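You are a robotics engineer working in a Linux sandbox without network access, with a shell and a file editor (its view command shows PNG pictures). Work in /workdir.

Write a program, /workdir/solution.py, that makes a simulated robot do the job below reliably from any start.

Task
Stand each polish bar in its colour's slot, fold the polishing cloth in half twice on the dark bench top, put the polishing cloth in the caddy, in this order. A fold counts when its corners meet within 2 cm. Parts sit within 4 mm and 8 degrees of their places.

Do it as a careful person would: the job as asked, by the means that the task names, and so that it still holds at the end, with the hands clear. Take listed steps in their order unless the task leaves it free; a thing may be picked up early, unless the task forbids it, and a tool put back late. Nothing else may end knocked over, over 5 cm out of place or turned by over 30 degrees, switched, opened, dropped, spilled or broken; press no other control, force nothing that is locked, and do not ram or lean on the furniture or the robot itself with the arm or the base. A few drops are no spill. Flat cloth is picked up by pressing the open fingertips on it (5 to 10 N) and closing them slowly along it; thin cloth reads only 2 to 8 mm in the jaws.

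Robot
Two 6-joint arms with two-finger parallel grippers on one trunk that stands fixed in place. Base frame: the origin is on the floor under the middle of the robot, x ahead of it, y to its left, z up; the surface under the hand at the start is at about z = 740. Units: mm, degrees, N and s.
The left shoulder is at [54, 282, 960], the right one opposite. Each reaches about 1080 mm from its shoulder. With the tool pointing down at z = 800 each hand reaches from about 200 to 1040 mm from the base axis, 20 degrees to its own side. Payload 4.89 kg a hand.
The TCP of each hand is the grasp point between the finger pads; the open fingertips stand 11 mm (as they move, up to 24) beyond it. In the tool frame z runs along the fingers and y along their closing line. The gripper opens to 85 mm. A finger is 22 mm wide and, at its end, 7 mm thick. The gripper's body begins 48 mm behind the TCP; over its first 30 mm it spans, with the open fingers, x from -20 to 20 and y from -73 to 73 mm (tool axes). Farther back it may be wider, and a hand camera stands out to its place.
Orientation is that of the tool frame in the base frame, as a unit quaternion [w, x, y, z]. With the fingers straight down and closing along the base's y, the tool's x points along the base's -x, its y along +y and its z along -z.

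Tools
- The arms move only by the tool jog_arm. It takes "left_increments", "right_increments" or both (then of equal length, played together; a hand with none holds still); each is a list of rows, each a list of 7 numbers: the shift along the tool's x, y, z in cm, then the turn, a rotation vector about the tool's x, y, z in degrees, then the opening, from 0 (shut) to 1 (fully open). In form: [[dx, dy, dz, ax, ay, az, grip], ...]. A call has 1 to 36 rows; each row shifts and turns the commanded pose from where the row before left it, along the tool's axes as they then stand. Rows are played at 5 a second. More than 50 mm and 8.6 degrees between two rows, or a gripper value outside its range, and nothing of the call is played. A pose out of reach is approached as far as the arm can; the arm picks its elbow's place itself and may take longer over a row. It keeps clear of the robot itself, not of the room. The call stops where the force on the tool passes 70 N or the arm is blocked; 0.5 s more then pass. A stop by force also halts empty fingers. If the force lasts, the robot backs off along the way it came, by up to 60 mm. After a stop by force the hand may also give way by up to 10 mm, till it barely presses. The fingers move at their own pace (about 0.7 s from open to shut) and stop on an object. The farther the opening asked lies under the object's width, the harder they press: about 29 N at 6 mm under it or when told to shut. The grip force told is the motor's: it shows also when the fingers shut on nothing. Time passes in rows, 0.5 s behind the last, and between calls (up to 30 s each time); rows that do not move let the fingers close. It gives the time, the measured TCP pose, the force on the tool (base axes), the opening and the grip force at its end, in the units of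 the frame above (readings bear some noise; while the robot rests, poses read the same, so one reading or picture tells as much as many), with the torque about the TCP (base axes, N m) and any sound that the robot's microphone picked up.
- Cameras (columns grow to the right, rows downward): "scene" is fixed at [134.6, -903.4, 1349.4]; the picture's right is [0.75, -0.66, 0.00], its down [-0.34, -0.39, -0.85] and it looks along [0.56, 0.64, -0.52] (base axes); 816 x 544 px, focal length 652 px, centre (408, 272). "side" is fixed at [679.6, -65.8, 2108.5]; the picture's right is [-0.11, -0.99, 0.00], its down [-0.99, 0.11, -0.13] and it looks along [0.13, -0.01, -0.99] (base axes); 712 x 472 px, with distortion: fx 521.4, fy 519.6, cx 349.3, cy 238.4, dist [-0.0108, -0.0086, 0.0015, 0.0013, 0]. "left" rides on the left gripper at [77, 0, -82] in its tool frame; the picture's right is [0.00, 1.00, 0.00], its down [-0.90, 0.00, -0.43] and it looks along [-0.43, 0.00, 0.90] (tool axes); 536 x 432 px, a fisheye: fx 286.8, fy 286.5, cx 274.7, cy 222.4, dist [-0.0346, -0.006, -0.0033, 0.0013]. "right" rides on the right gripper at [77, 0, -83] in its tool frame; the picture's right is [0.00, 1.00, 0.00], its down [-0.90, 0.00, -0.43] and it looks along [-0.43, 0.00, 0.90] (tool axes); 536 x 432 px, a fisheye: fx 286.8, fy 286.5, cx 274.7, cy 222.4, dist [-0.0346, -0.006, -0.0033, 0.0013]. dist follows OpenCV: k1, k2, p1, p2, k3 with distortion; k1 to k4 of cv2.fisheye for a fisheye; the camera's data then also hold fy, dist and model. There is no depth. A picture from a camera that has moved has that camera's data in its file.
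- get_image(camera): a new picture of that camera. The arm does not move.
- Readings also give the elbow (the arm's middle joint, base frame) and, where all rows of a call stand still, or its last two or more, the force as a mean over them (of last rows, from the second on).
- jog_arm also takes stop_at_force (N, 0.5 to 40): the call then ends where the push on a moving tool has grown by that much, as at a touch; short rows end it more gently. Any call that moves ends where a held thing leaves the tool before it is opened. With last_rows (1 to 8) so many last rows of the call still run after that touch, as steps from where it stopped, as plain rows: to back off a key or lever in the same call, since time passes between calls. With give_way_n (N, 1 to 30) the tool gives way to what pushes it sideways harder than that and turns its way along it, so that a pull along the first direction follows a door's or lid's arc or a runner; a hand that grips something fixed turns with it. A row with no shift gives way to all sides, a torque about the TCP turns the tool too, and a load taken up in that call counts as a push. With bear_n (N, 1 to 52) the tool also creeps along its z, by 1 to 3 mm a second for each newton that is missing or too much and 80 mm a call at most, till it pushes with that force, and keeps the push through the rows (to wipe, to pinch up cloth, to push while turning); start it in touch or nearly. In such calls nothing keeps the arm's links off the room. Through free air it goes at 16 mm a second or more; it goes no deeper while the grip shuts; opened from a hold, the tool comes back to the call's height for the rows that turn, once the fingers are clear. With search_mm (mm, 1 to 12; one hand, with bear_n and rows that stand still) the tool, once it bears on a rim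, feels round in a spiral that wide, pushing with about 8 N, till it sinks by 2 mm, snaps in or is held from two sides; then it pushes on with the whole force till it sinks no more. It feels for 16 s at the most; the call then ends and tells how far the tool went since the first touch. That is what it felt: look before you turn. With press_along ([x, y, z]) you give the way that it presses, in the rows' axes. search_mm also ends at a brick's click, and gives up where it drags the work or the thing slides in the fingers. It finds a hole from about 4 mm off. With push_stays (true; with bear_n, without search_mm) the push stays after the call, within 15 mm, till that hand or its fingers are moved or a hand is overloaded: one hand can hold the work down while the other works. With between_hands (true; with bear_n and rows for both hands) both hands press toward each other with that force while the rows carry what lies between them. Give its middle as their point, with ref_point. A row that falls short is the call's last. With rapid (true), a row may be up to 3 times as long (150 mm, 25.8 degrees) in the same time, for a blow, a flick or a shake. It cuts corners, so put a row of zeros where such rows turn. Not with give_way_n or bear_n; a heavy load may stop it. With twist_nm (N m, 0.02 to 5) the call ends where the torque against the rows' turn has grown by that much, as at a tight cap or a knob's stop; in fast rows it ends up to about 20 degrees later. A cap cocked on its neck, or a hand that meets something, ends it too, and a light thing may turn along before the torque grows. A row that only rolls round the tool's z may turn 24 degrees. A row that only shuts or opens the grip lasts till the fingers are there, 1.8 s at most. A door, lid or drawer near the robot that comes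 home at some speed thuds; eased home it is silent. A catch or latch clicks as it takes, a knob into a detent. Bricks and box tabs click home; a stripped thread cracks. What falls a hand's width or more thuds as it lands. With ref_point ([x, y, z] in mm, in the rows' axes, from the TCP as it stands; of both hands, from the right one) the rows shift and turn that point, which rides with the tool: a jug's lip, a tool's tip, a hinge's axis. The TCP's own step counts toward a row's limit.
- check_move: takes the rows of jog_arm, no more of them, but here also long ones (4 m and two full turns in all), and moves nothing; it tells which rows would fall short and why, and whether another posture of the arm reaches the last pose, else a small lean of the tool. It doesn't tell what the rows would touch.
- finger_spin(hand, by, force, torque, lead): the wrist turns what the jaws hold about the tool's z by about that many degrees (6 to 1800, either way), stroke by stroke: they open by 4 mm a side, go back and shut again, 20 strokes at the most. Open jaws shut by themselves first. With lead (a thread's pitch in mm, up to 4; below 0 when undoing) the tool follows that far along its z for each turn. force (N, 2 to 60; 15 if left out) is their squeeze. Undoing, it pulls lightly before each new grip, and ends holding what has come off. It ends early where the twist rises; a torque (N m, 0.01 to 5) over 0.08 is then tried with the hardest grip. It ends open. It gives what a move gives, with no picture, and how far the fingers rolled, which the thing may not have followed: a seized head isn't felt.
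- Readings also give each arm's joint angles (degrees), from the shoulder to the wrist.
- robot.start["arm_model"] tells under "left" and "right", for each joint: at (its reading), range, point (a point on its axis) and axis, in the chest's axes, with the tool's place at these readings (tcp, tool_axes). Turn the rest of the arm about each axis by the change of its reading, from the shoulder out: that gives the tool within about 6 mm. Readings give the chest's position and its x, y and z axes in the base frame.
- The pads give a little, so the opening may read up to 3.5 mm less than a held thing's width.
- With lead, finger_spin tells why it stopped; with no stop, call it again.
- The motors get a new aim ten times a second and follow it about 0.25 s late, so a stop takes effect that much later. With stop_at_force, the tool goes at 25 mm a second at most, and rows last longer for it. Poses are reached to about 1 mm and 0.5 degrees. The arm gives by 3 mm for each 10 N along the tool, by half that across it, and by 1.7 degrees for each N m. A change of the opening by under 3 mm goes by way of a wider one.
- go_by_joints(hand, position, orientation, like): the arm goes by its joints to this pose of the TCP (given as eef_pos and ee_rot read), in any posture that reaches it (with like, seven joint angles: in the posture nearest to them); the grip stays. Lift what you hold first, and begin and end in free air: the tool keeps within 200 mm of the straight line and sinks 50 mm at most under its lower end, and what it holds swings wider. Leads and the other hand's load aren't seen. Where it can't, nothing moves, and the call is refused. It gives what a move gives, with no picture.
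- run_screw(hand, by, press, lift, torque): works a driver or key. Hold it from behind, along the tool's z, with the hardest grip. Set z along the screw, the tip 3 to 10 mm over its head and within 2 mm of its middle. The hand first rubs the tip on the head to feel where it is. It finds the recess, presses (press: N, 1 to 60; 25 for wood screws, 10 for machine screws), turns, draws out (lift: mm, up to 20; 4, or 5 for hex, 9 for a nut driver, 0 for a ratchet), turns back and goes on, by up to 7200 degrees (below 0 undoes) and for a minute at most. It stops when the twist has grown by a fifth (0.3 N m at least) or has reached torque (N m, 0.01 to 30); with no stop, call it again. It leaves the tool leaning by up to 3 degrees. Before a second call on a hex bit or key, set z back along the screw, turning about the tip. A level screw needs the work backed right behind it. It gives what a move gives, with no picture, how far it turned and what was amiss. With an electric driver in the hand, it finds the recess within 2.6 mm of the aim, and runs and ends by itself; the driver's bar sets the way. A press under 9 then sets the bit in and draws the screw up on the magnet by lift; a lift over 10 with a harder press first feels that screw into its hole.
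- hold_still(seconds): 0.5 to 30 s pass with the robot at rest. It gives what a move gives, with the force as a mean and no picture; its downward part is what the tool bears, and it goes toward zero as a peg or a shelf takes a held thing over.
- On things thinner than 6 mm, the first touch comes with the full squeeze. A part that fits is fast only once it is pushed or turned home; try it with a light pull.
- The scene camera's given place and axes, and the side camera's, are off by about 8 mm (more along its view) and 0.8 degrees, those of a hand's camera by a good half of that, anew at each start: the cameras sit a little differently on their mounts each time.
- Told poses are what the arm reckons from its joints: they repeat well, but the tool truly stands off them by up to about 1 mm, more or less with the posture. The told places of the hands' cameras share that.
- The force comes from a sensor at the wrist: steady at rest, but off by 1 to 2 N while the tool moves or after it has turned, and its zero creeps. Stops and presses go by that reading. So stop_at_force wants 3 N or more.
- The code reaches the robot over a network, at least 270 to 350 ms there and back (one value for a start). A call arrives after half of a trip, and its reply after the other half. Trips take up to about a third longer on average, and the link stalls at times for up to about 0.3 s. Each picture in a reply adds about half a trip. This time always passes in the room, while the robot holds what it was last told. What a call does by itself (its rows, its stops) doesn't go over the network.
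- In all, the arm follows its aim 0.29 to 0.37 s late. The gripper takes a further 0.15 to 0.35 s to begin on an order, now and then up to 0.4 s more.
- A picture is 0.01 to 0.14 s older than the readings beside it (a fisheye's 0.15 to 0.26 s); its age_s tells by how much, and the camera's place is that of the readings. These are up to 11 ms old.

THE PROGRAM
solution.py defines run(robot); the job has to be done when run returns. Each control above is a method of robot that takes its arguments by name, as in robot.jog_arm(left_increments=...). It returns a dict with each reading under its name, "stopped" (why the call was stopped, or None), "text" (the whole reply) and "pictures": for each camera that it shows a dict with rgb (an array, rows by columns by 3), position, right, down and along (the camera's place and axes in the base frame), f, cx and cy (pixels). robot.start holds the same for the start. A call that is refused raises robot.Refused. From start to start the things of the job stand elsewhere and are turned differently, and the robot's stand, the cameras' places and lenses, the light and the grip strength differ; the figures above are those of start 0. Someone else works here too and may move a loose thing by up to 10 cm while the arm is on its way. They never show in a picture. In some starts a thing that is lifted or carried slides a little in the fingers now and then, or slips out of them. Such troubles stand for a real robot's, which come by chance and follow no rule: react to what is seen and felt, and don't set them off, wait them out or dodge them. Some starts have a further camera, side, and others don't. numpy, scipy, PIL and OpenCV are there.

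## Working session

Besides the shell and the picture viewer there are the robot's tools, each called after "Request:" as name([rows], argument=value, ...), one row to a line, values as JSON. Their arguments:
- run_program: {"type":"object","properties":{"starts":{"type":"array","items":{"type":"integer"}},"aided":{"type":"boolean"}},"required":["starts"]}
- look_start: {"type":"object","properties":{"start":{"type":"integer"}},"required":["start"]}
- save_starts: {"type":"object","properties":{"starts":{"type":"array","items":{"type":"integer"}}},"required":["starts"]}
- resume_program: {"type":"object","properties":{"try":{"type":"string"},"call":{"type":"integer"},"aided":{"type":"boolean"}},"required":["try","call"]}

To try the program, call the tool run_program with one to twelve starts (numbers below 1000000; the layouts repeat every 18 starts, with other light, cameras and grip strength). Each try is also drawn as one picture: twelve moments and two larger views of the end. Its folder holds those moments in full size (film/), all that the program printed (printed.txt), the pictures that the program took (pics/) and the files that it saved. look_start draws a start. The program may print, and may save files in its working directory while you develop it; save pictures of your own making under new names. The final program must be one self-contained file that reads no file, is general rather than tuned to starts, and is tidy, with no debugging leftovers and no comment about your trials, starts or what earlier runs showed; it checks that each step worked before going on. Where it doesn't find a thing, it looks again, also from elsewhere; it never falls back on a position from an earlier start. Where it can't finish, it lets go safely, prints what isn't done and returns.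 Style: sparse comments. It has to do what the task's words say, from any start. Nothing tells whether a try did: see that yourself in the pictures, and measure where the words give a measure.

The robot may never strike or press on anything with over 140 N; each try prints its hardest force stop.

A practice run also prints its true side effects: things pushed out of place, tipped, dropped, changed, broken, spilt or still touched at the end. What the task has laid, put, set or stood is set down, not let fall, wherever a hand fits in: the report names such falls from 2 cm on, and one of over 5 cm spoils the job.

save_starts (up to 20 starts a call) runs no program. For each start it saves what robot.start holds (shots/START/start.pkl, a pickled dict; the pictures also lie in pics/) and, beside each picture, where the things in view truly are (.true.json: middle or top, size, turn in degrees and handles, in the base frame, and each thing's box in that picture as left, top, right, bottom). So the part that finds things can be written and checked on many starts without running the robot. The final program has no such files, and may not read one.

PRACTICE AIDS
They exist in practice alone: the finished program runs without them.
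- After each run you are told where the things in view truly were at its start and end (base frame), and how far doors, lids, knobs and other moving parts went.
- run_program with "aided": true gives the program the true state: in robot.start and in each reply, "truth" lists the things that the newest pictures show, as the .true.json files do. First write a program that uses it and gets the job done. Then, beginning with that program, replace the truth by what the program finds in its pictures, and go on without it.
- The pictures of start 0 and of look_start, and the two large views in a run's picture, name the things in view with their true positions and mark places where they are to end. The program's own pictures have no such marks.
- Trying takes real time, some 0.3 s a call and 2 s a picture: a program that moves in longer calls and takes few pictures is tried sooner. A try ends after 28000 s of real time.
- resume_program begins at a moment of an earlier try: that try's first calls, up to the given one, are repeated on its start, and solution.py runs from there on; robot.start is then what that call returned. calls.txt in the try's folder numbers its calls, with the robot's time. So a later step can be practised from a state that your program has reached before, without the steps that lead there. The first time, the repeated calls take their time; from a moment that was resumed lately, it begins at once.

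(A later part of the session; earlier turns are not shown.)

View /workdir/dev/t.png

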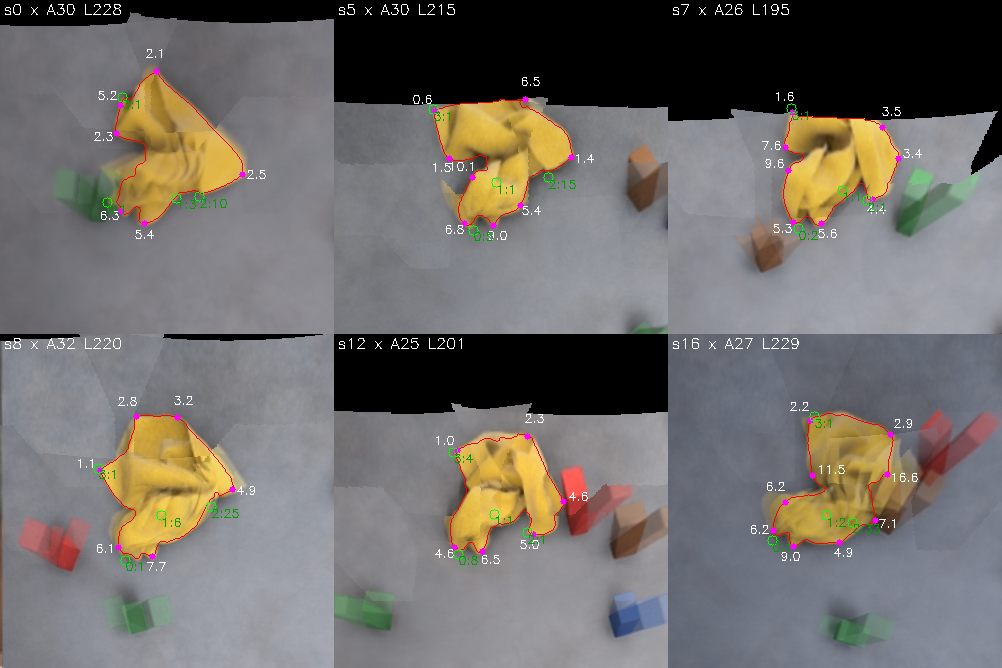

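Request:
run_program(starts=[0,7,8,5,12,16,3,10], aided=true)

```text
start 0: the program ran to its end; ended at 428 s after 205 calls; force stops 0; side effects: none; picture: runs/010_start0/film.png
truly, at the start (base frame, mm): black polish bar middle [759.0, -62.0, 777.0], turned 61.0 degrees; brown polish bar middle [698.0, -32.0, 777.0], turned 78.0 degrees; white polish bar middle [662.0, -262.0, 777.0], turned -132.0 degrees; green polish bar middle [814.0, 388.0, 778.0], turned 83.0 degrees; blue polish bar middle [822.0, -116.0, 777.0], turned 146.0 degrees; red polish bar middle [780.0, 7.0, 777.0], turned -92.0 degrees; polishing cloth middle [879.0, 285.0, 761.0], its own corners [[825.0, 374.0, 741.0], [832.0, 270.0, 743.0], [834.0, 236.0, 750.0], [983.0, 351.0, 741.0]], 25% lying open; dark bench top top [945.0, -40.0, 740.0], turned -90.0 degrees; caddy top [821.0, -370.0, 748.0], turned -90.0 degrees; caddy middle [844.0, -370.0, 758.0], turned -90.0 degrees; leaflet middle [1120.0, -308.0, 873.0], turned -88.0 degrees
truly, at the end (base frame, mm): black polish bar middle [952.0, -284.0, 785.0], turned 90.0 degrees; brown polish bar middle [951.0, -318.0, 785.0], turned 89.0 degrees; white polish bar middle [951.0, -354.0, 785.0], turned -90.0 degrees; green polish bar middle [951.0, -388.0, 785.0], turned 90.0 degrees; blue polish bar middle [950.0, -424.0, 785.0], turned 89.0 degrees; red polish bar middle [950.0, -459.0, 785.0], turned -90.0 degrees; polishing cloth middle [787.0, 101.0, 746.0], its own corners [[664.0, 73.0, 742.0], [779.0, 269.0, 757.0], [782.0, 1.0, 746.0], [837.0, -35.0, 743.0]], 64% lying open; dark bench top top [945.0, -40.0, 740.0], turned -90.0 degrees; caddy top [817.0, -369.0, 748.0], turned -90.0 degrees

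start 7: the program ran to its end; ended at 406 s after 198 calls; force stops 0; side effects: none; picture: runs/010_start7/film.png
truly, at the start (base frame, mm): black polish bar middle [754.0, -264.0, 777.0], turned 171.0 degrees; brown polish bar middle [850.0, 307.0, 777.0], turned -156.0 degrees; white polish bar middle [702.0, -498.0, 777.0], turned -124.0 degrees; green polish bar middle [906.0, 99.0, 777.0], turned -115.0 degrees; blue polish bar middle [729.0, -134.0, 777.0], turned -2.0 degrees; red polish bar middle [720.0, -49.0, 777.0], turned -101.0 degrees; polishing cloth middle [991.0, 208.0, 760.0], its own corners [[898.0, 263.0, 742.0], [956.0, 196.0, 741.0], [940.0, 159.0, 741.0], [1078.0, 273.0, 741.0]], 22% lying open; dark bench top top [995.0, -90.0, 740.0], turned -90.0 degrees; caddy top [871.0, -420.0, 748.0], turned -90.0 degrees; caddy middle [894.0, -420.0, 758.0], turned -90.0 degrees
truly, at the end (base frame, mm): black polish bar middle [1003.0, -333.0, 785.0], turned 90.0 degrees; brown polish bar middle [1005.0, -368.0, 785.0], turned 90.0 degrees; white polish bar middle [1003.0, -403.0, 785.0], turned -90.0 degrees; green polish bar middle [1003.0, -438.0, 785.0], turned -90.0 degrees; blue polish bar middle [1004.0, -472.0, 785.0], turned -88.0 degrees; red polish bar middle [1004.0, -508.0, 785.0], turned -90.0 degrees; polishing cloth middle [848.0, 95.0, 749.0], its own corners [[872.0, -105.0, 744.0], [897.0, 72.0, 748.0], [826.0, 308.0, 759.0], [769.0, 61.0, 741.0]], 43% lying open; dark bench top top [995.0, -90.0, 740.0], turned -90.0 degrees; caddy top [871.0, -420.0, 748.0], turned -90.0 degrees

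start 8: the program ran to its end; ended at 418 s after 197 calls; force stops 0; side effects: none; picture: runs/010_start8/film.png
truly, at the start (base frame, mm): black polish bar middle [815.0, -532.0, 777.0], turned 118.0 degrees; brown polish bar middle [903.0, -13.0, 777.0], turned -81.0 degrees; white polish bar middle [681.0, -385.0, 777.0], turned -18.0 degrees; green polish bar middle [707.0, 307.0, 777.0], turned 105.0 degrees; blue polish bar middle [661.0, -570.0, 777.0], turned 34.0 degrees; red polish bar middle [801.0, 410.0, 777.0], turned 70.0 degrees; polishing cloth middle [886.0, 261.0, 757.0], its own corners [[797.0, 323.0, 741.0], [864.0, 269.0, 746.0], [877.0, 194.0, 765.0], [935.0, 363.0, 741.0]], 26% lying open; dark bench top top [945.0, -90.0, 740.0], turned -90.0 degrees; caddy top [808.0, -212.0, 748.0], turned 90.0 degrees; caddy middle [785.0, -212.0, 758.0], turned 90.0 degrees
truly, at the end (base frame, mm): black polish bar middle [673.0, -299.0, 785.0], turned 90.0 degrees; brown polish bar middle [674.0, -264.0, 785.0], turned -90.0 degrees; white polish bar middle [673.0, -229.0, 785.0], turned -91.0 degrees; green polish bar middle [673.0, -193.0, 785.0], turned 90.0 degrees; blue polish bar middle [675.0, -159.0, 785.0], turned 89.0 degrees; red polish bar middle [676.0, -124.0, 785.0], turned 90.0 degrees; polishing cloth middle [904.0, 114.0, 745.0], its own corners [[935.0, -78.0, 741.0], [756.0, 2.0, 741.0], [828.0, 320.0, 744.0], [977.0, 174.0, 765.0]], 66% lying open; dark bench top top [945.0, -90.0, 740.0], turned -90.0 degrees; caddy top [807.0, -212.0, 748.0], turned 89.0 degrees; caddy middle [784.0, -212.0, 758.0], turned 89.0 degrees

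start 5: the program ran to its end; ended at 422 s after 204 calls; force stops 0; side effects: none; picture: runs/010_start5/film.png
truly, at the start (base frame, mm): black polish bar middle [883.0, -148.0, 777.0], turned -102.0 degrees; brown polish bar middle [898.0, 139.0, 777.0], turned -57.0 degrees; white polish bar middle [674.0, -477.0, 777.0], turned 108.0 degrees; green polish bar middle [681.0, 137.0, 777.0], turned 131.0 degrees; blue polish bar middle [860.0, 80.0, 777.0], turned 168.0 degrees; red polish bar middle [673.0, 15.0, 777.0], turned 43.0 degrees; polishing cloth middle [945.0, 347.0, 759.0], its own corners [[850.0, 388.0, 745.0], [921.0, 354.0, 741.0], [929.0, 275.0, 755.0], [1031.0, 448.0, 741.0]], 27% lying open; dark bench top top [945.0, 10.0, 740.0], turned -90.0 degrees; caddy top [821.0, -320.0, 748.0], turned -90.0 degrees; caddy middle [844.0, -320.0, 758.0], turned -90.0 degrees
truly, at the end (base frame, mm): black polish bar middle [963.0, -236.0, 785.0], turned -92.0 degrees; brown polish bar middle [962.0, -271.0, 785.0], turned -92.0 degrees; white polish bar middle [959.0, -307.0, 785.0], turned 88.0 degrees; green polish bar middle [959.0, -342.0, 785.0], turned 88.0 degrees; blue polish bar middle [956.0, -377.0, 785.0], turned 88.0 degrees; red polish bar middle [955.0, -410.0, 785.0], turned 86.0 degrees; polishing cloth middle [862.0, 14.0, 743.0], its own corners [[718.0, -143.0, 746.0], [987.0, -110.0, 752.0], [993.0, 89.0, 760.0], [718.0, 73.0, 747.0]], 79% lying open; dark bench top top [945.0, 10.0, 740.0], turned -90.0 degrees; caddy top [826.0, -318.0, 748.0], turned -92.0 degrees; caddy middle [849.0, -319.0, 758.0], turned -92.0 degrees

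start 12: the program ran to its end; ended at 548 s after 261 calls; force stops 0; side effects: none; picture: runs/010_start12/film.png
truly, at the start (base frame, mm): black polish bar middle [697.0, -39.0, 777.0], turned 99.0 degrees; brown polish bar middle [877.0, 118.0, 777.0], turned -165.0 degrees; white polish bar middle [644.0, -233.0, 777.0], turned -18.0 degrees; green polish bar middle [769.0, 483.0, 777.0], turned 172.0 degrees; blue polish bar middle [763.0, 123.0, 777.0], turned 106.0 degrees; red polish bar middle [915.0, 187.0, 777.0], turned 103.0 degrees; polishing cloth middle [949.0, 301.0, 760.0], its own corners [[869.0, 365.0, 748.0], [929.0, 310.0, 741.0], [901.0, 261.0, 741.0], [1022.0, 372.0, 744.0]], 22% lying open; dark bench top top [945.0, 10.0, 740.0], turned -90.0 degrees; caddy top [821.0, -320.0, 748.0], turned -90.0 degrees; caddy middle [844.0, -320.0, 758.0], turned -90.0 degrees
truly, at the end (base frame, mm): black polish bar middle [947.0, -234.0, 785.0], turned 88.0 degrees; brown polish bar middle [946.0, -268.0, 785.0], turned 89.0 degrees; white polish bar middle [944.0, -304.0, 785.0], turned -92.0 degrees; green polish bar middle [943.0, -338.0, 785.0], turned 89.0 degrees; blue polish bar middle [942.0, -374.0, 785.0], turned -91.0 degrees; red polish bar middle [941.0, -409.0, 785.0], turned 90.0 degrees; polishing cloth middle [780.0, 150.0, 753.0], its own corners [[686.0, 92.0, 741.0], [812.0, -27.0, 745.0], [797.0, 105.0, 741.0], [795.0, 248.0, 759.0]], 40% lying open; dark bench top top [945.0, 10.0, 740.0], turned -90.0 degrees; caddy top [811.0, -317.0, 748.0], turned -92.0 degrees; caddy middle [834.0, -317.0, 758.0], turned -92.0 degrees

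start 16: the program ran to its end; ended at 349 s after 175 calls; force stops 0; side effects: none; picture: runs/010_start16/film.png
truly, at the start (base frame, mm): black polish bar middle [776.0, -475.0, 777.0], turned -166.0 degrees; brown polish bar middle [864.0, 198.0, 777.0], turned -122.0 degrees; white polish bar middle [833.0, -171.0, 777.0], turned 80.0 degrees; green polish bar middle [693.0, 261.0, 777.0], turned -17.0 degrees; blue polish bar middle [788.0, -5.0, 777.0], turned 3.0 degrees; red polish bar middle [936.0, 135.0, 777.0], turned 48.0 degrees; polishing cloth middle [894.0, 278.0, 762.0], its own corners [[834.0, 371.0, 741.0], [872.0, 290.0, 742.0], [862.0, 252.0, 773.0], [1020.0, 308.0, 741.0]], 25% lying open; dark bench top top [945.0, 10.0, 740.0], turned -90.0 degrees; caddy top [821.0, -320.0, 748.0], turned -90.0 degrees; caddy middle [844.0, -320.0, 758.0], turned -90.0 degrees
truly, at the end (base frame, mm): black polish bar middle [962.0, -233.0, 785.0], turned -92.0 degrees; brown polish bar middle [960.0, -269.0, 785.0], turned -92.0 degrees; white polish bar middle [959.0, -304.0, 785.0], turned 88.0 degrees; green polish bar middle [958.0, -339.0, 785.0], turned -92.0 degrees; blue polish bar middle [957.0, -373.0, 785.0], turned -91.0 degrees; red polish bar middle [955.0, -408.0, 785.0], turned 88.0 degrees; polishing cloth middle [846.0, 22.0, 743.0], its own corners [[697.0, 180.0, 745.0], [676.0, -114.0, 749.0], [1011.0, -127.0, 741.0], [979.0, 119.0, 741.0]], 93% lying open; dark bench top top [945.0, 10.0, 740.0], turned -90.0 degrees; caddy top [825.0, -317.0, 748.0], turned -92.0 degrees; caddy middle [848.0, -317.0, 758.0], turned -92.0 degrees

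start 3: the program ran to its end; ended at 433 s after 202 calls; force stops 0; side effects: none; picture: runs/010_start3/film.png
truly, at the start (base frame, mm): black polish bar middle [669.0, -501.0, 777.0], turned 117.0 degrees; brown polish bar middle [846.0, 87.0, 777.0], turned -4.0 degrees; white polish bar middle [716.0, -254.0, 777.0], turned -52.0 degrees; green polish bar middle [793.0, 12.0, 777.0], turned -62.0 degrees; blue polish bar middle [636.0, -131.0, 777.0], turned 30.0 degrees; red polish bar middle [658.0, -67.0, 777.0], turned 143.0 degrees; polishing cloth middle [856.0, 296.0, 760.0], its own corners [[757.0, 335.0, 744.0], [830.0, 291.0, 742.0], [818.0, 233.0, 741.0], [909.0, 385.0, 741.0]], 23% lying open; dark bench top top [945.0, -90.0, 740.0], turned -90.0 degrees; caddy top [821.0, -420.0, 748.0], turned -90.0 degrees; caddy middle [844.0, -420.0, 758.0], turned -90.0 degrees
truly, at the end (base frame, mm): black polish bar middle [954.0, -333.0, 785.0], turned 89.0 degrees; brown polish bar middle [953.0, -368.0, 785.0], turned -90.0 degrees; white polish bar middle [954.0, -402.0, 785.0], turned -90.0 degrees; green polish bar middle [954.0, -438.0, 785.0], turned -90.0 degrees; blue polish bar middle [953.0, -474.0, 785.0], turned 90.0 degrees; red polish bar middle [953.0, -507.0, 785.0], turned 89.0 degrees; polishing cloth middle [756.0, 129.0, 747.0], its own corners [[737.0, 2.0, 741.0], [769.0, -51.0, 751.0], [789.0, 122.0, 744.0], [781.0, 286.0, 742.0]], 52% lying open; dark bench top top [945.0, -90.0, 740.0], turned -90.0 degrees; caddy top [821.0, -420.0, 748.0], turned -90.0 degrees

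start 10: the program ran to its end; ended at 385 s after 184 calls; force stops 0; side effects: none; picture: runs/010_start10/film.png
truly, at the start (base frame, mm): black polish bar middle [709.0, -257.0, 777.0], turned -121.0 degrees; brown polish bar middle [748.0, 45.0, 777.0], turned 138.0 degrees; white polish bar middle [838.0, -158.0, 777.0], turned 82.0 degrees; green polish bar middle [850.0, 181.0, 777.0], turned 6.0 degrees; blue polish bar middle [769.0, -42.0, 777.0], turned -13.0 degrees; red polish bar middle [732.0, 143.0, 777.0], turned 20.0 degrees; polishing cloth middle [933.0, 305.0, 758.0], its own corners [[863.0, 377.0, 742.0], [916.0, 321.0, 742.0], [892.0, 249.0, 741.0], [1014.0, 394.0, 741.0]], 25% lying open; dark bench top top [995.0, -40.0, 740.0], turned -90.0 degrees; caddy top [871.0, -370.0, 748.0], turned -90.0 degrees; caddy middle [894.0, -370.0, 758.0], turned -90.0 degrees
truly, at the end (base frame, mm): black polish bar middle [1001.0, -284.0, 785.0], turned -90.0 degrees; brown polish bar middle [1000.0, -318.0, 785.0], turned 90.0 degrees; white polish bar middle [1000.0, -354.0, 785.0], turned 90.0 degrees; green polish bar middle [1000.0, -389.0, 785.0], turned -90.0 degrees; blue polish bar middle [1001.0, -423.0, 785.0], turned -90.0 degrees; red polish bar middle [1000.0, -459.0, 785.0], turned -89.0 degrees; polishing cloth middle [831.0, 139.0, 751.0], its own corners [[809.0, 174.0, 754.0], [745.0, 193.0, 763.0], [853.0, -42.0, 741.0], [793.0, 43.0, 764.0]], 34% lying open; dark bench top top [995.0, -40.0, 740.0], turned -90.0 degrees; caddy top [867.0, -370.0, 748.0], turned -90.0 degrees
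Traceback (most recent call last):
  File "solution.py", line 1239, in run
    main(Spy(robot))
    ~~~~^^^^^^^^^^^^
  File "solution.py", line 1278, in main
    note('pinches', *[p.pose for p in pinches])
                      ^^^^^^
AttributeError: 'NoneType' object has no attribute 'pose'
```

```bash
cd /workdir; cat > dev/shapes.py <<'EOF'
import sys,glob,cv2,numpy as np
run=sys.argv[1]; s=float(sys.argv[2]); first=int(sys.argv[3]); cols=int(sys.argv[4]); rows=[]
import os
for st in sys.argv[5:]:
    fs=sorted(glob.glob(f'/workdir/runs/{run}_start{st}/shape_*.png'),key=os.path.getmtime)
    fs=sorted(fs)[first:first+cols]
    ims=[]
    for f in fs:
        im=cv2.imread(f); t=im[:18].copy(); h=im.shape[0]; m=int(h*.12)
        im=im[m:h-m,m:h-m].copy(); im[:18]=t[:,:im.shape[1]]
        ims.append(cv2.resize(im,(int(355*s),int(355*s)),interpolation=cv2.INTER_AREA))
    while len(ims)<cols: ims.append(np.zeros((int(355*s),int(355*s),3),np.uint8))
    rows.append(np.hstack(ims))
cv2.imwrite('/workdir/dev/t.png',np.vstack(rows))
EOF
python3 dev/shapes.py 010 .85 0 5 0 7 8 5; for s in 0 7 8 5 12 16 3 10; do echo "== $s"; sed -n '/BARS DONE/,$p' runs/010_start$s/log.txt | grep -E '# (pair|tip|stretched)' | cut -c6-80 | tr '\n' ';'; echo; done
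```

```text
== 0
tip [869.6, 171.1] left;tip [886.8, 30.0] left;tip [782.6, 304.8] left;tip [804.3, 3.6] left;
== 7
tip [1004.2, 116.0] left;tip [758.5, 251.0] left;tip [830.9, 310.7] left;tip [824.7, 303.1] left;
== 8
tip [929.3, 359.1] left;pair 8.48 [794.7, 392.6] [685.7, 140.4] 0;stretched 248.95;pair 11.47 [965.3, 261.5] [949.2, -52.8] 180;stretched 289.09;pair 14.04 [993.1, 254.2] [983.9, -54.9] 180;stretched 270.64;
== 5
tip [960.5, 240.2] left;pair 14.50 [781.3, 322.9] [879.4, 32.3] 180;stretched 255.27;pair 12.80 [1022.8, 121.4] [974.9, -144.0] 180;stretched 240.83;pair 13.75 [954.3, 174.8] [748.9, 64.7] 0;stretched 217.99;
== 12
tip [1021.7, 366.9] left;tip [828.6, 283.8] left;tip [823.1, 173.8] left;tip [832.3, 179.4] left;
== 16
tip [1009.3, 316.0] left;pair 12.89 [804.7, 278.4] [881.1, 46.1] 180;stretched 204.90;
== 3
tip [905.6, 380.7] left;pair 13.10 [837.0, 217.4] [763.6, -42.4] 180;stretched 256.25;pair 8.75 [1015.3, 100.3] [991.3, -149.2] 180;stretched 280.79;tip [957.8, 182.2] left;
== 10
tip [1010.4, 387.9] left;pair 14.68 [798.3, 264.9] [800.2, 26.5] 0;stretched 257.25;tip [1029.8, -217.9] right;
```

View /workdir/dev/t.png

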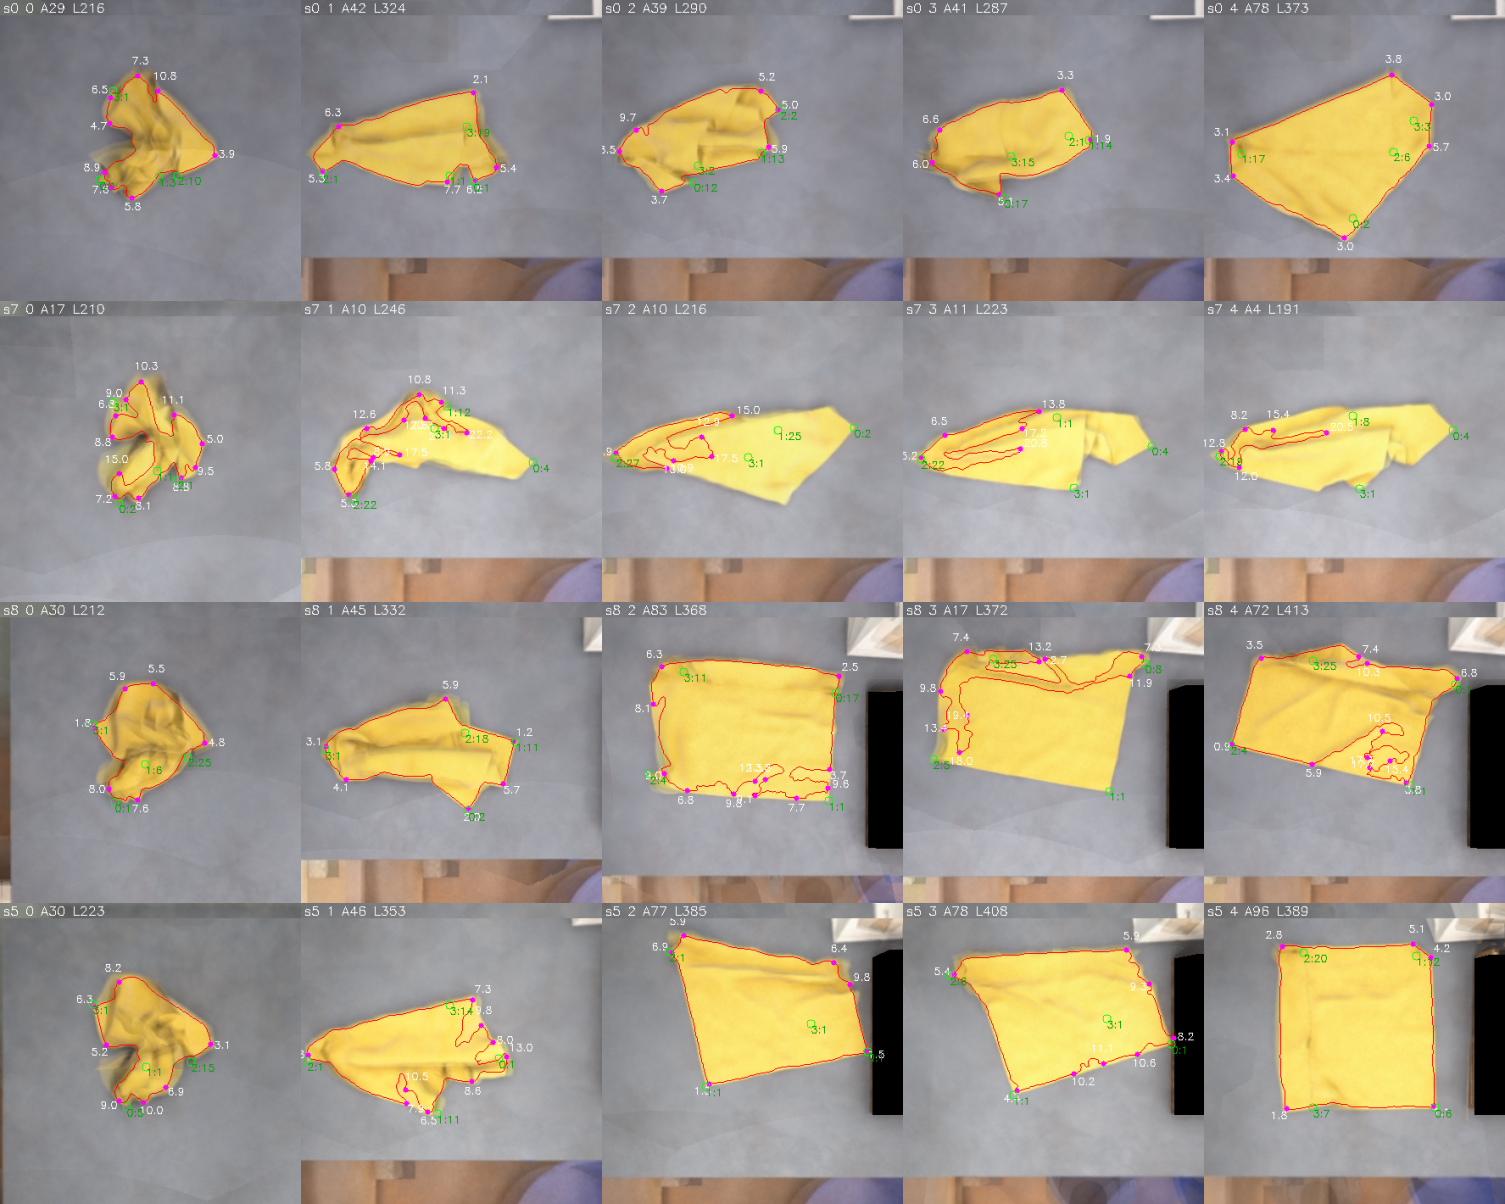

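```bash
cd /workdir && ls && ls src dev runs && wc -l src/*.py dev/*.py && cat src/a_geom.py
```

```text
dev
pics
runs
shots
solution.py
src
start0
dev:
build.sh
cam.py
core0.py
e1.py
e2.py
e3.py
e4.py
harness.py
m0.png
m1.png
m1.py
m2.png
m2.py
mont.py
off.py
rk.py
shapes.py
sheet.py
sum.py
sum2.py
t.png
t1.py
t2.py
t3.py
t4.py
t5.py
t6.py
t7.py
tile.py

runs:
003_start1
004_start1
004_start19
005_start1
005_start19
005_start37
005_start55
005_start73
005_start91
006_start0
006_start12
006_start16
006_start17
006_start3
006_start6
006_start7
006_start8
007_start0
007_start3
007_start4
007_start5
007_start7
007_start8
008_start0
008_start3
008_start4
008_start5
008_start7
008_start8
009_start0
009_start12
009_start16
009_start5
009_start7
009_start8
010_start0
010_start10
010_start12
010_start16
010_start3
010_start5
010_start7
010_start8

src:
a_geom.py
b_fit.py
c_arms.py
d_bars.py
e_cloth.py
  204 src/a_geom.py
  281 src/b_fit.py
  122 src/c_arms.py
  359 src/d_bars.py
  224 src/e_cloth.py
   20 dev/cam.py
   92 dev/core0.py
   31 dev/e1.py
   23 dev/e2.py
   30 dev/e3.py
   21 dev/e4.py
   79 dev/harness.py
    8 dev/m1.py
   13 dev/m2.py
   10 dev/mont.py
   40 dev/off.py
    6 dev/rk.py
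   14 dev/shapes.py
    6 dev/sheet.py
   10 dev/sum.py
    9 dev/sum2.py
   21 dev/t1.py
   31 dev/t2.py
   16 dev/t3.py
   27 dev/t4.py
   16 dev/t5.py
   27 dev/t6.py
   17 dev/t7.py
   13 dev/tile.py
 1770 total
"""Pack the polishing kit: bars into their slots, cloth spread, folded twice and laid in the caddy."""
import itertools

import cv2
import numpy as np
from scipy import ndimage
from scipy.optimize import least_squares, linear_sum_assignment
from scipy.spatial.transform import Rotation

HANDS = ("left", "right")
UP = np.array([0.0, 0.0, 1.0])
BENCH = 740.0

COLOURS = ("black", "brown", "white", "green", "blue", "red")
TONES = {  # log(red / green), log(blue / green) and their spreads
    "black": (0.05, -0.03, 0.12, 0.12), "brown": (0.38, -0.36, 0.09, 0.15), "white": (0.03, -0.07, 0.11, 0.14),
    "green": (-0.48, -0.45, 0.24, 0.24), "blue": (-0.31, 0.42, 0.2, 0.26), "red": (1.02, -0.1, 0.42, 0.24),
    "wood": (0.29, -0.42, 0.16, 0.22), "cloth": (0.24, -0.92, 0.2, 0.42), "bench": (0.0, 0.0, 0.08, 0.1),
}

BAR, BAR_ROUNDING = np.array([36.0, 26.0, 75.0]), 2.5
CADDY = np.array([274.0, 224.0, 36.0])  # its x points to the row of slots
CADDY_FLOOR = 8.0
TRAY_X, TRAY = -23.0, np.array([212.0, 208.0])
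SLOT_X, SLOT = 109.5, np.array([39.0, 29.0])
SLOT_YS = 35.0 * np.arange(2.5, -3, -1)


class Failure(Exception):
    pass


# ---------------------------------------------------------------- geometry

def unit(v):
    v = np.asarray(v, float)
    return v / np.maximum(np.linalg.norm(v, axis=-1, keepdims=True), 1e-9)


def heading(degrees):
    a = np.radians(degrees)
    return np.array([np.cos(a), np.sin(a), 0.0])


def bearing(v):
    return float(np.degrees(np.arctan2(v[1], v[0])))


def wrap(degrees, period=360.0):
    return (degrees + period / 2) % period - period / 2


def dist(a, b):
    return float(np.linalg.norm(np.asarray(a, float) - b))


def at(xy, z):
    return np.array([xy[0], xy[1], z], float)


def turn(vector):
    return Rotation.from_rotvec(vector, degrees=True).as_matrix()


def rotvec(R):
    return Rotation.from_matrix(R).as_rotvec(degrees=True)


def tool(yaw=0.0, lean=0.0, roll=0.0):
    """Fingers down, the camera looking along heading yaw; lean swings them toward it, roll to its left."""
    return turn(yaw * UP) @ turn([roll, 0, 0]) @ turn([0, -lean, 0]) @ np.diag([-1.0, 1.0, -1.0])


def tip_length(width):
    return float(np.interp(width, [0, 20, 42, 60, 85], [24, 23.6, 21.6, 18.5, 11]))


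def box_points(xs, ys, zs):
    return np.array(list(itertools.product(xs, ys, zs)), float)


# ---------------------------------------------------------------- pictures

class View:
    """A picture of a hand camera with the tool pose at which it was taken."""

    def __init__(self, hand, picture, tcp, axes, width, error):
        self.hand, self.tcp, self.axes, self.width = hand, tcp, axes, width
        self.rgb = np.ascontiguousarray(picture["rgb"], np.uint8)
        self.focal = np.array([picture["f"], picture.get("fy", picture["f"])])
        self.centre = np.array([picture["cx"], picture["cy"]])
        self.fisheye = picture.get("model") == "fisheye"
        self.k = np.array(picture.get("dist", np.zeros(5)), float)
        frame = np.column_stack([picture["right"], picture["down"], picture["along"]])
        self.told = np.array(picture["position"], float), Rotation.from_matrix(frame).as_matrix()
        self.correct(error)
        self.colour = cv2.GaussianBlur(self.rgb.astype(np.float32), (0, 0), 0.7)
        self.tones = self._tones()
        self._maps = {}

    def corrected(self, error):
        position, frame = self.told
        return position + frame @ error[:3], frame @ turn(error[3:])

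    def correct(self, error):
        self.position, self.frame = self.corrected(error)
        self.clear = self._clear_mask()

    def _radius(self, theta):
        t = theta * theta
        return theta * (1 + t * (self.k[0] + t * (self.k[1] + t * (self.k[2] + t * self.k[3]))))

    def project(self, points, pose=None):
        position, frame = pose or (self.position, self.frame)
        c = (np.asarray(points, float) - position) @ frame
        r = np.maximum(np.hypot(c[..., 0], c[..., 1]), 1e-9)
        theta = np.minimum(np.arctan2(r, c[..., 2]), 1.5)
        radius = self._radius(theta) if self.fisheye else np.tan(theta)
        return self.centre + self.focal * c[..., :2] * (radius / r)[..., None]

    def local_rays(self, pixels):
        m = (np.asarray(pixels, float) - self.centre) / self.focal
        r = np.maximum(np.hypot(m[..., 0], m[..., 1]), 1e-9)
        theta = r.copy() if self.fisheye else np.arctan(r)
        for _ in range(8 * self.fisheye):
            theta += r - self._radius(theta)
        return np.concatenate([m * (np.sin(theta) / r)[..., None], np.cos(theta)[..., None]], -1)

    def rays(self, pixels):
        return self.local_rays(pixels) @ self.frame.T

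    def on_level(self, pixels, z):
        d = self.rays(pixels)
        return self.position + d * ((z - self.position[2]) / np.minimum(d[..., 2], -1e-3))[..., None]

    def outline(self, points):
        """Pixel outline of the convex hull of the points."""
        a, b = np.triu_indices(len(points), 1)
        t = np.linspace(0, 1, 5)[:, None, None]
        pixels = self.project(points[a] * t + points[b] * (1 - t)).reshape(-1, 2)
        return cv2.convexHull(np.round(pixels).astype(np.int32))

    def _clear_mask(self):
        clear = np.zeros(self.rgb.shape[:2], np.uint8)
        cv2.circle(clear, self.centre.astype(int).tolist(), int(0.99 * self.focal[0]), 1, -1)
        w, tip = self.width / 2, tip_length(self.width)
        parts = [box_points((-38, 32), (-40, 40), (-70, -52))]
        for s in (-1, 1):
            parts.append(box_points((-13, 13), (s * (w - 1), s * (w + 16)), (tip + 1.5, tip - 42)))
            parts.append(np.vstack([box_points((-19, 19), (s * w, s * (w + 33)), (tip - 30, tip - 50)),
                                    box_points((-22, 22), (s * 8, s * 76), (-62, -72))]))
        for part in parts:
            cv2.fillConvexPoly(clear, self.outline(self.tcp + part @ self.axes.T), 0)
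        return clear

    def _tones(self):
        """Red and blue against green, and lightness, as logarithms relative to the bench top."""
        log = np.log(self.colour + 4)
        pixels = self.project(Plan((660, -560), (1020, 560), 8).points(BENCH))
        seen = self.sample(log, pixels)[self.sees(pixels)]
        seen = seen[(np.ptp(seen, axis=1) < 0.25) & (seen.mean(1) > 4.0)]
        log -= np.median(seen, 0) if len(seen) > 20 else np.float32(4.95)
        return np.dstack([log[..., 0] - log[..., 1], log[..., 2] - log[..., 1], log.mean(2)])

    def likeness(self, name):
        """How much each pixel looks like the named colour, from 0 to 1."""
        if name not in self._maps:
            red, blue, light = np.moveaxis(self.tones, -1, 0)
            r, b, r_spread, b_spread = TONES[name]
            value = np.exp(-0.5 * (((red - r) / r_spread) ** 2 + ((blue - b) / b_spread) ** 2) ** 2)
            if name == "black":
                value *= np.clip((-light - 0.15) / 0.35, 0, 1)
            elif name == "white":
                value *= np.clip((light - 1.5 * blue - 0.08) / 0.22, 0, 1)
            self._maps[name] = value.astype(np.float32)
        return self._maps[name]

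    def sample(self, image, pixels):
        flat = np.asarray(pixels, np.float32).reshape(-1, 2)
        padded = np.pad(flat, ((0, 1024 - len(flat) % 1024), (0, 0))).reshape(-1, 1024, 2)
        values = cv2.remap(image, padded, None, cv2.INTER_LINEAR, borderValue=0)
        values = values.reshape(-1, *image.shape[2:])[:len(flat)]
        return values.reshape(*np.shape(pixels)[:-1], *image.shape[2:])

    def sees(self, pixels):
        return self.sample(self.clear * 255, pixels) > 250


class Plan:
    """A raster over the bench as seen from above: rows run along x, columns along y."""

    def __init__(self, low, high, step):
        self.low, self.step = np.array(low, float), step
        self.xy = np.stack(np.meshgrid(*(np.arange(a, b, step) for a, b in zip(low, high)), indexing="ij"), -1)
        self.shape = self.xy.shape[:2]

    def points(self, z):
        return np.concatenate([self.xy, np.full((*self.shape, 1), z)], -1)

    def place(self, col_row):
        return self.low + np.asarray(col_row, float)[..., ::-1] * self.step

    def cell(self, xy):
        return ((np.asarray(xy, float)[..., :2] - self.low) / self.step)[..., ::-1]
```

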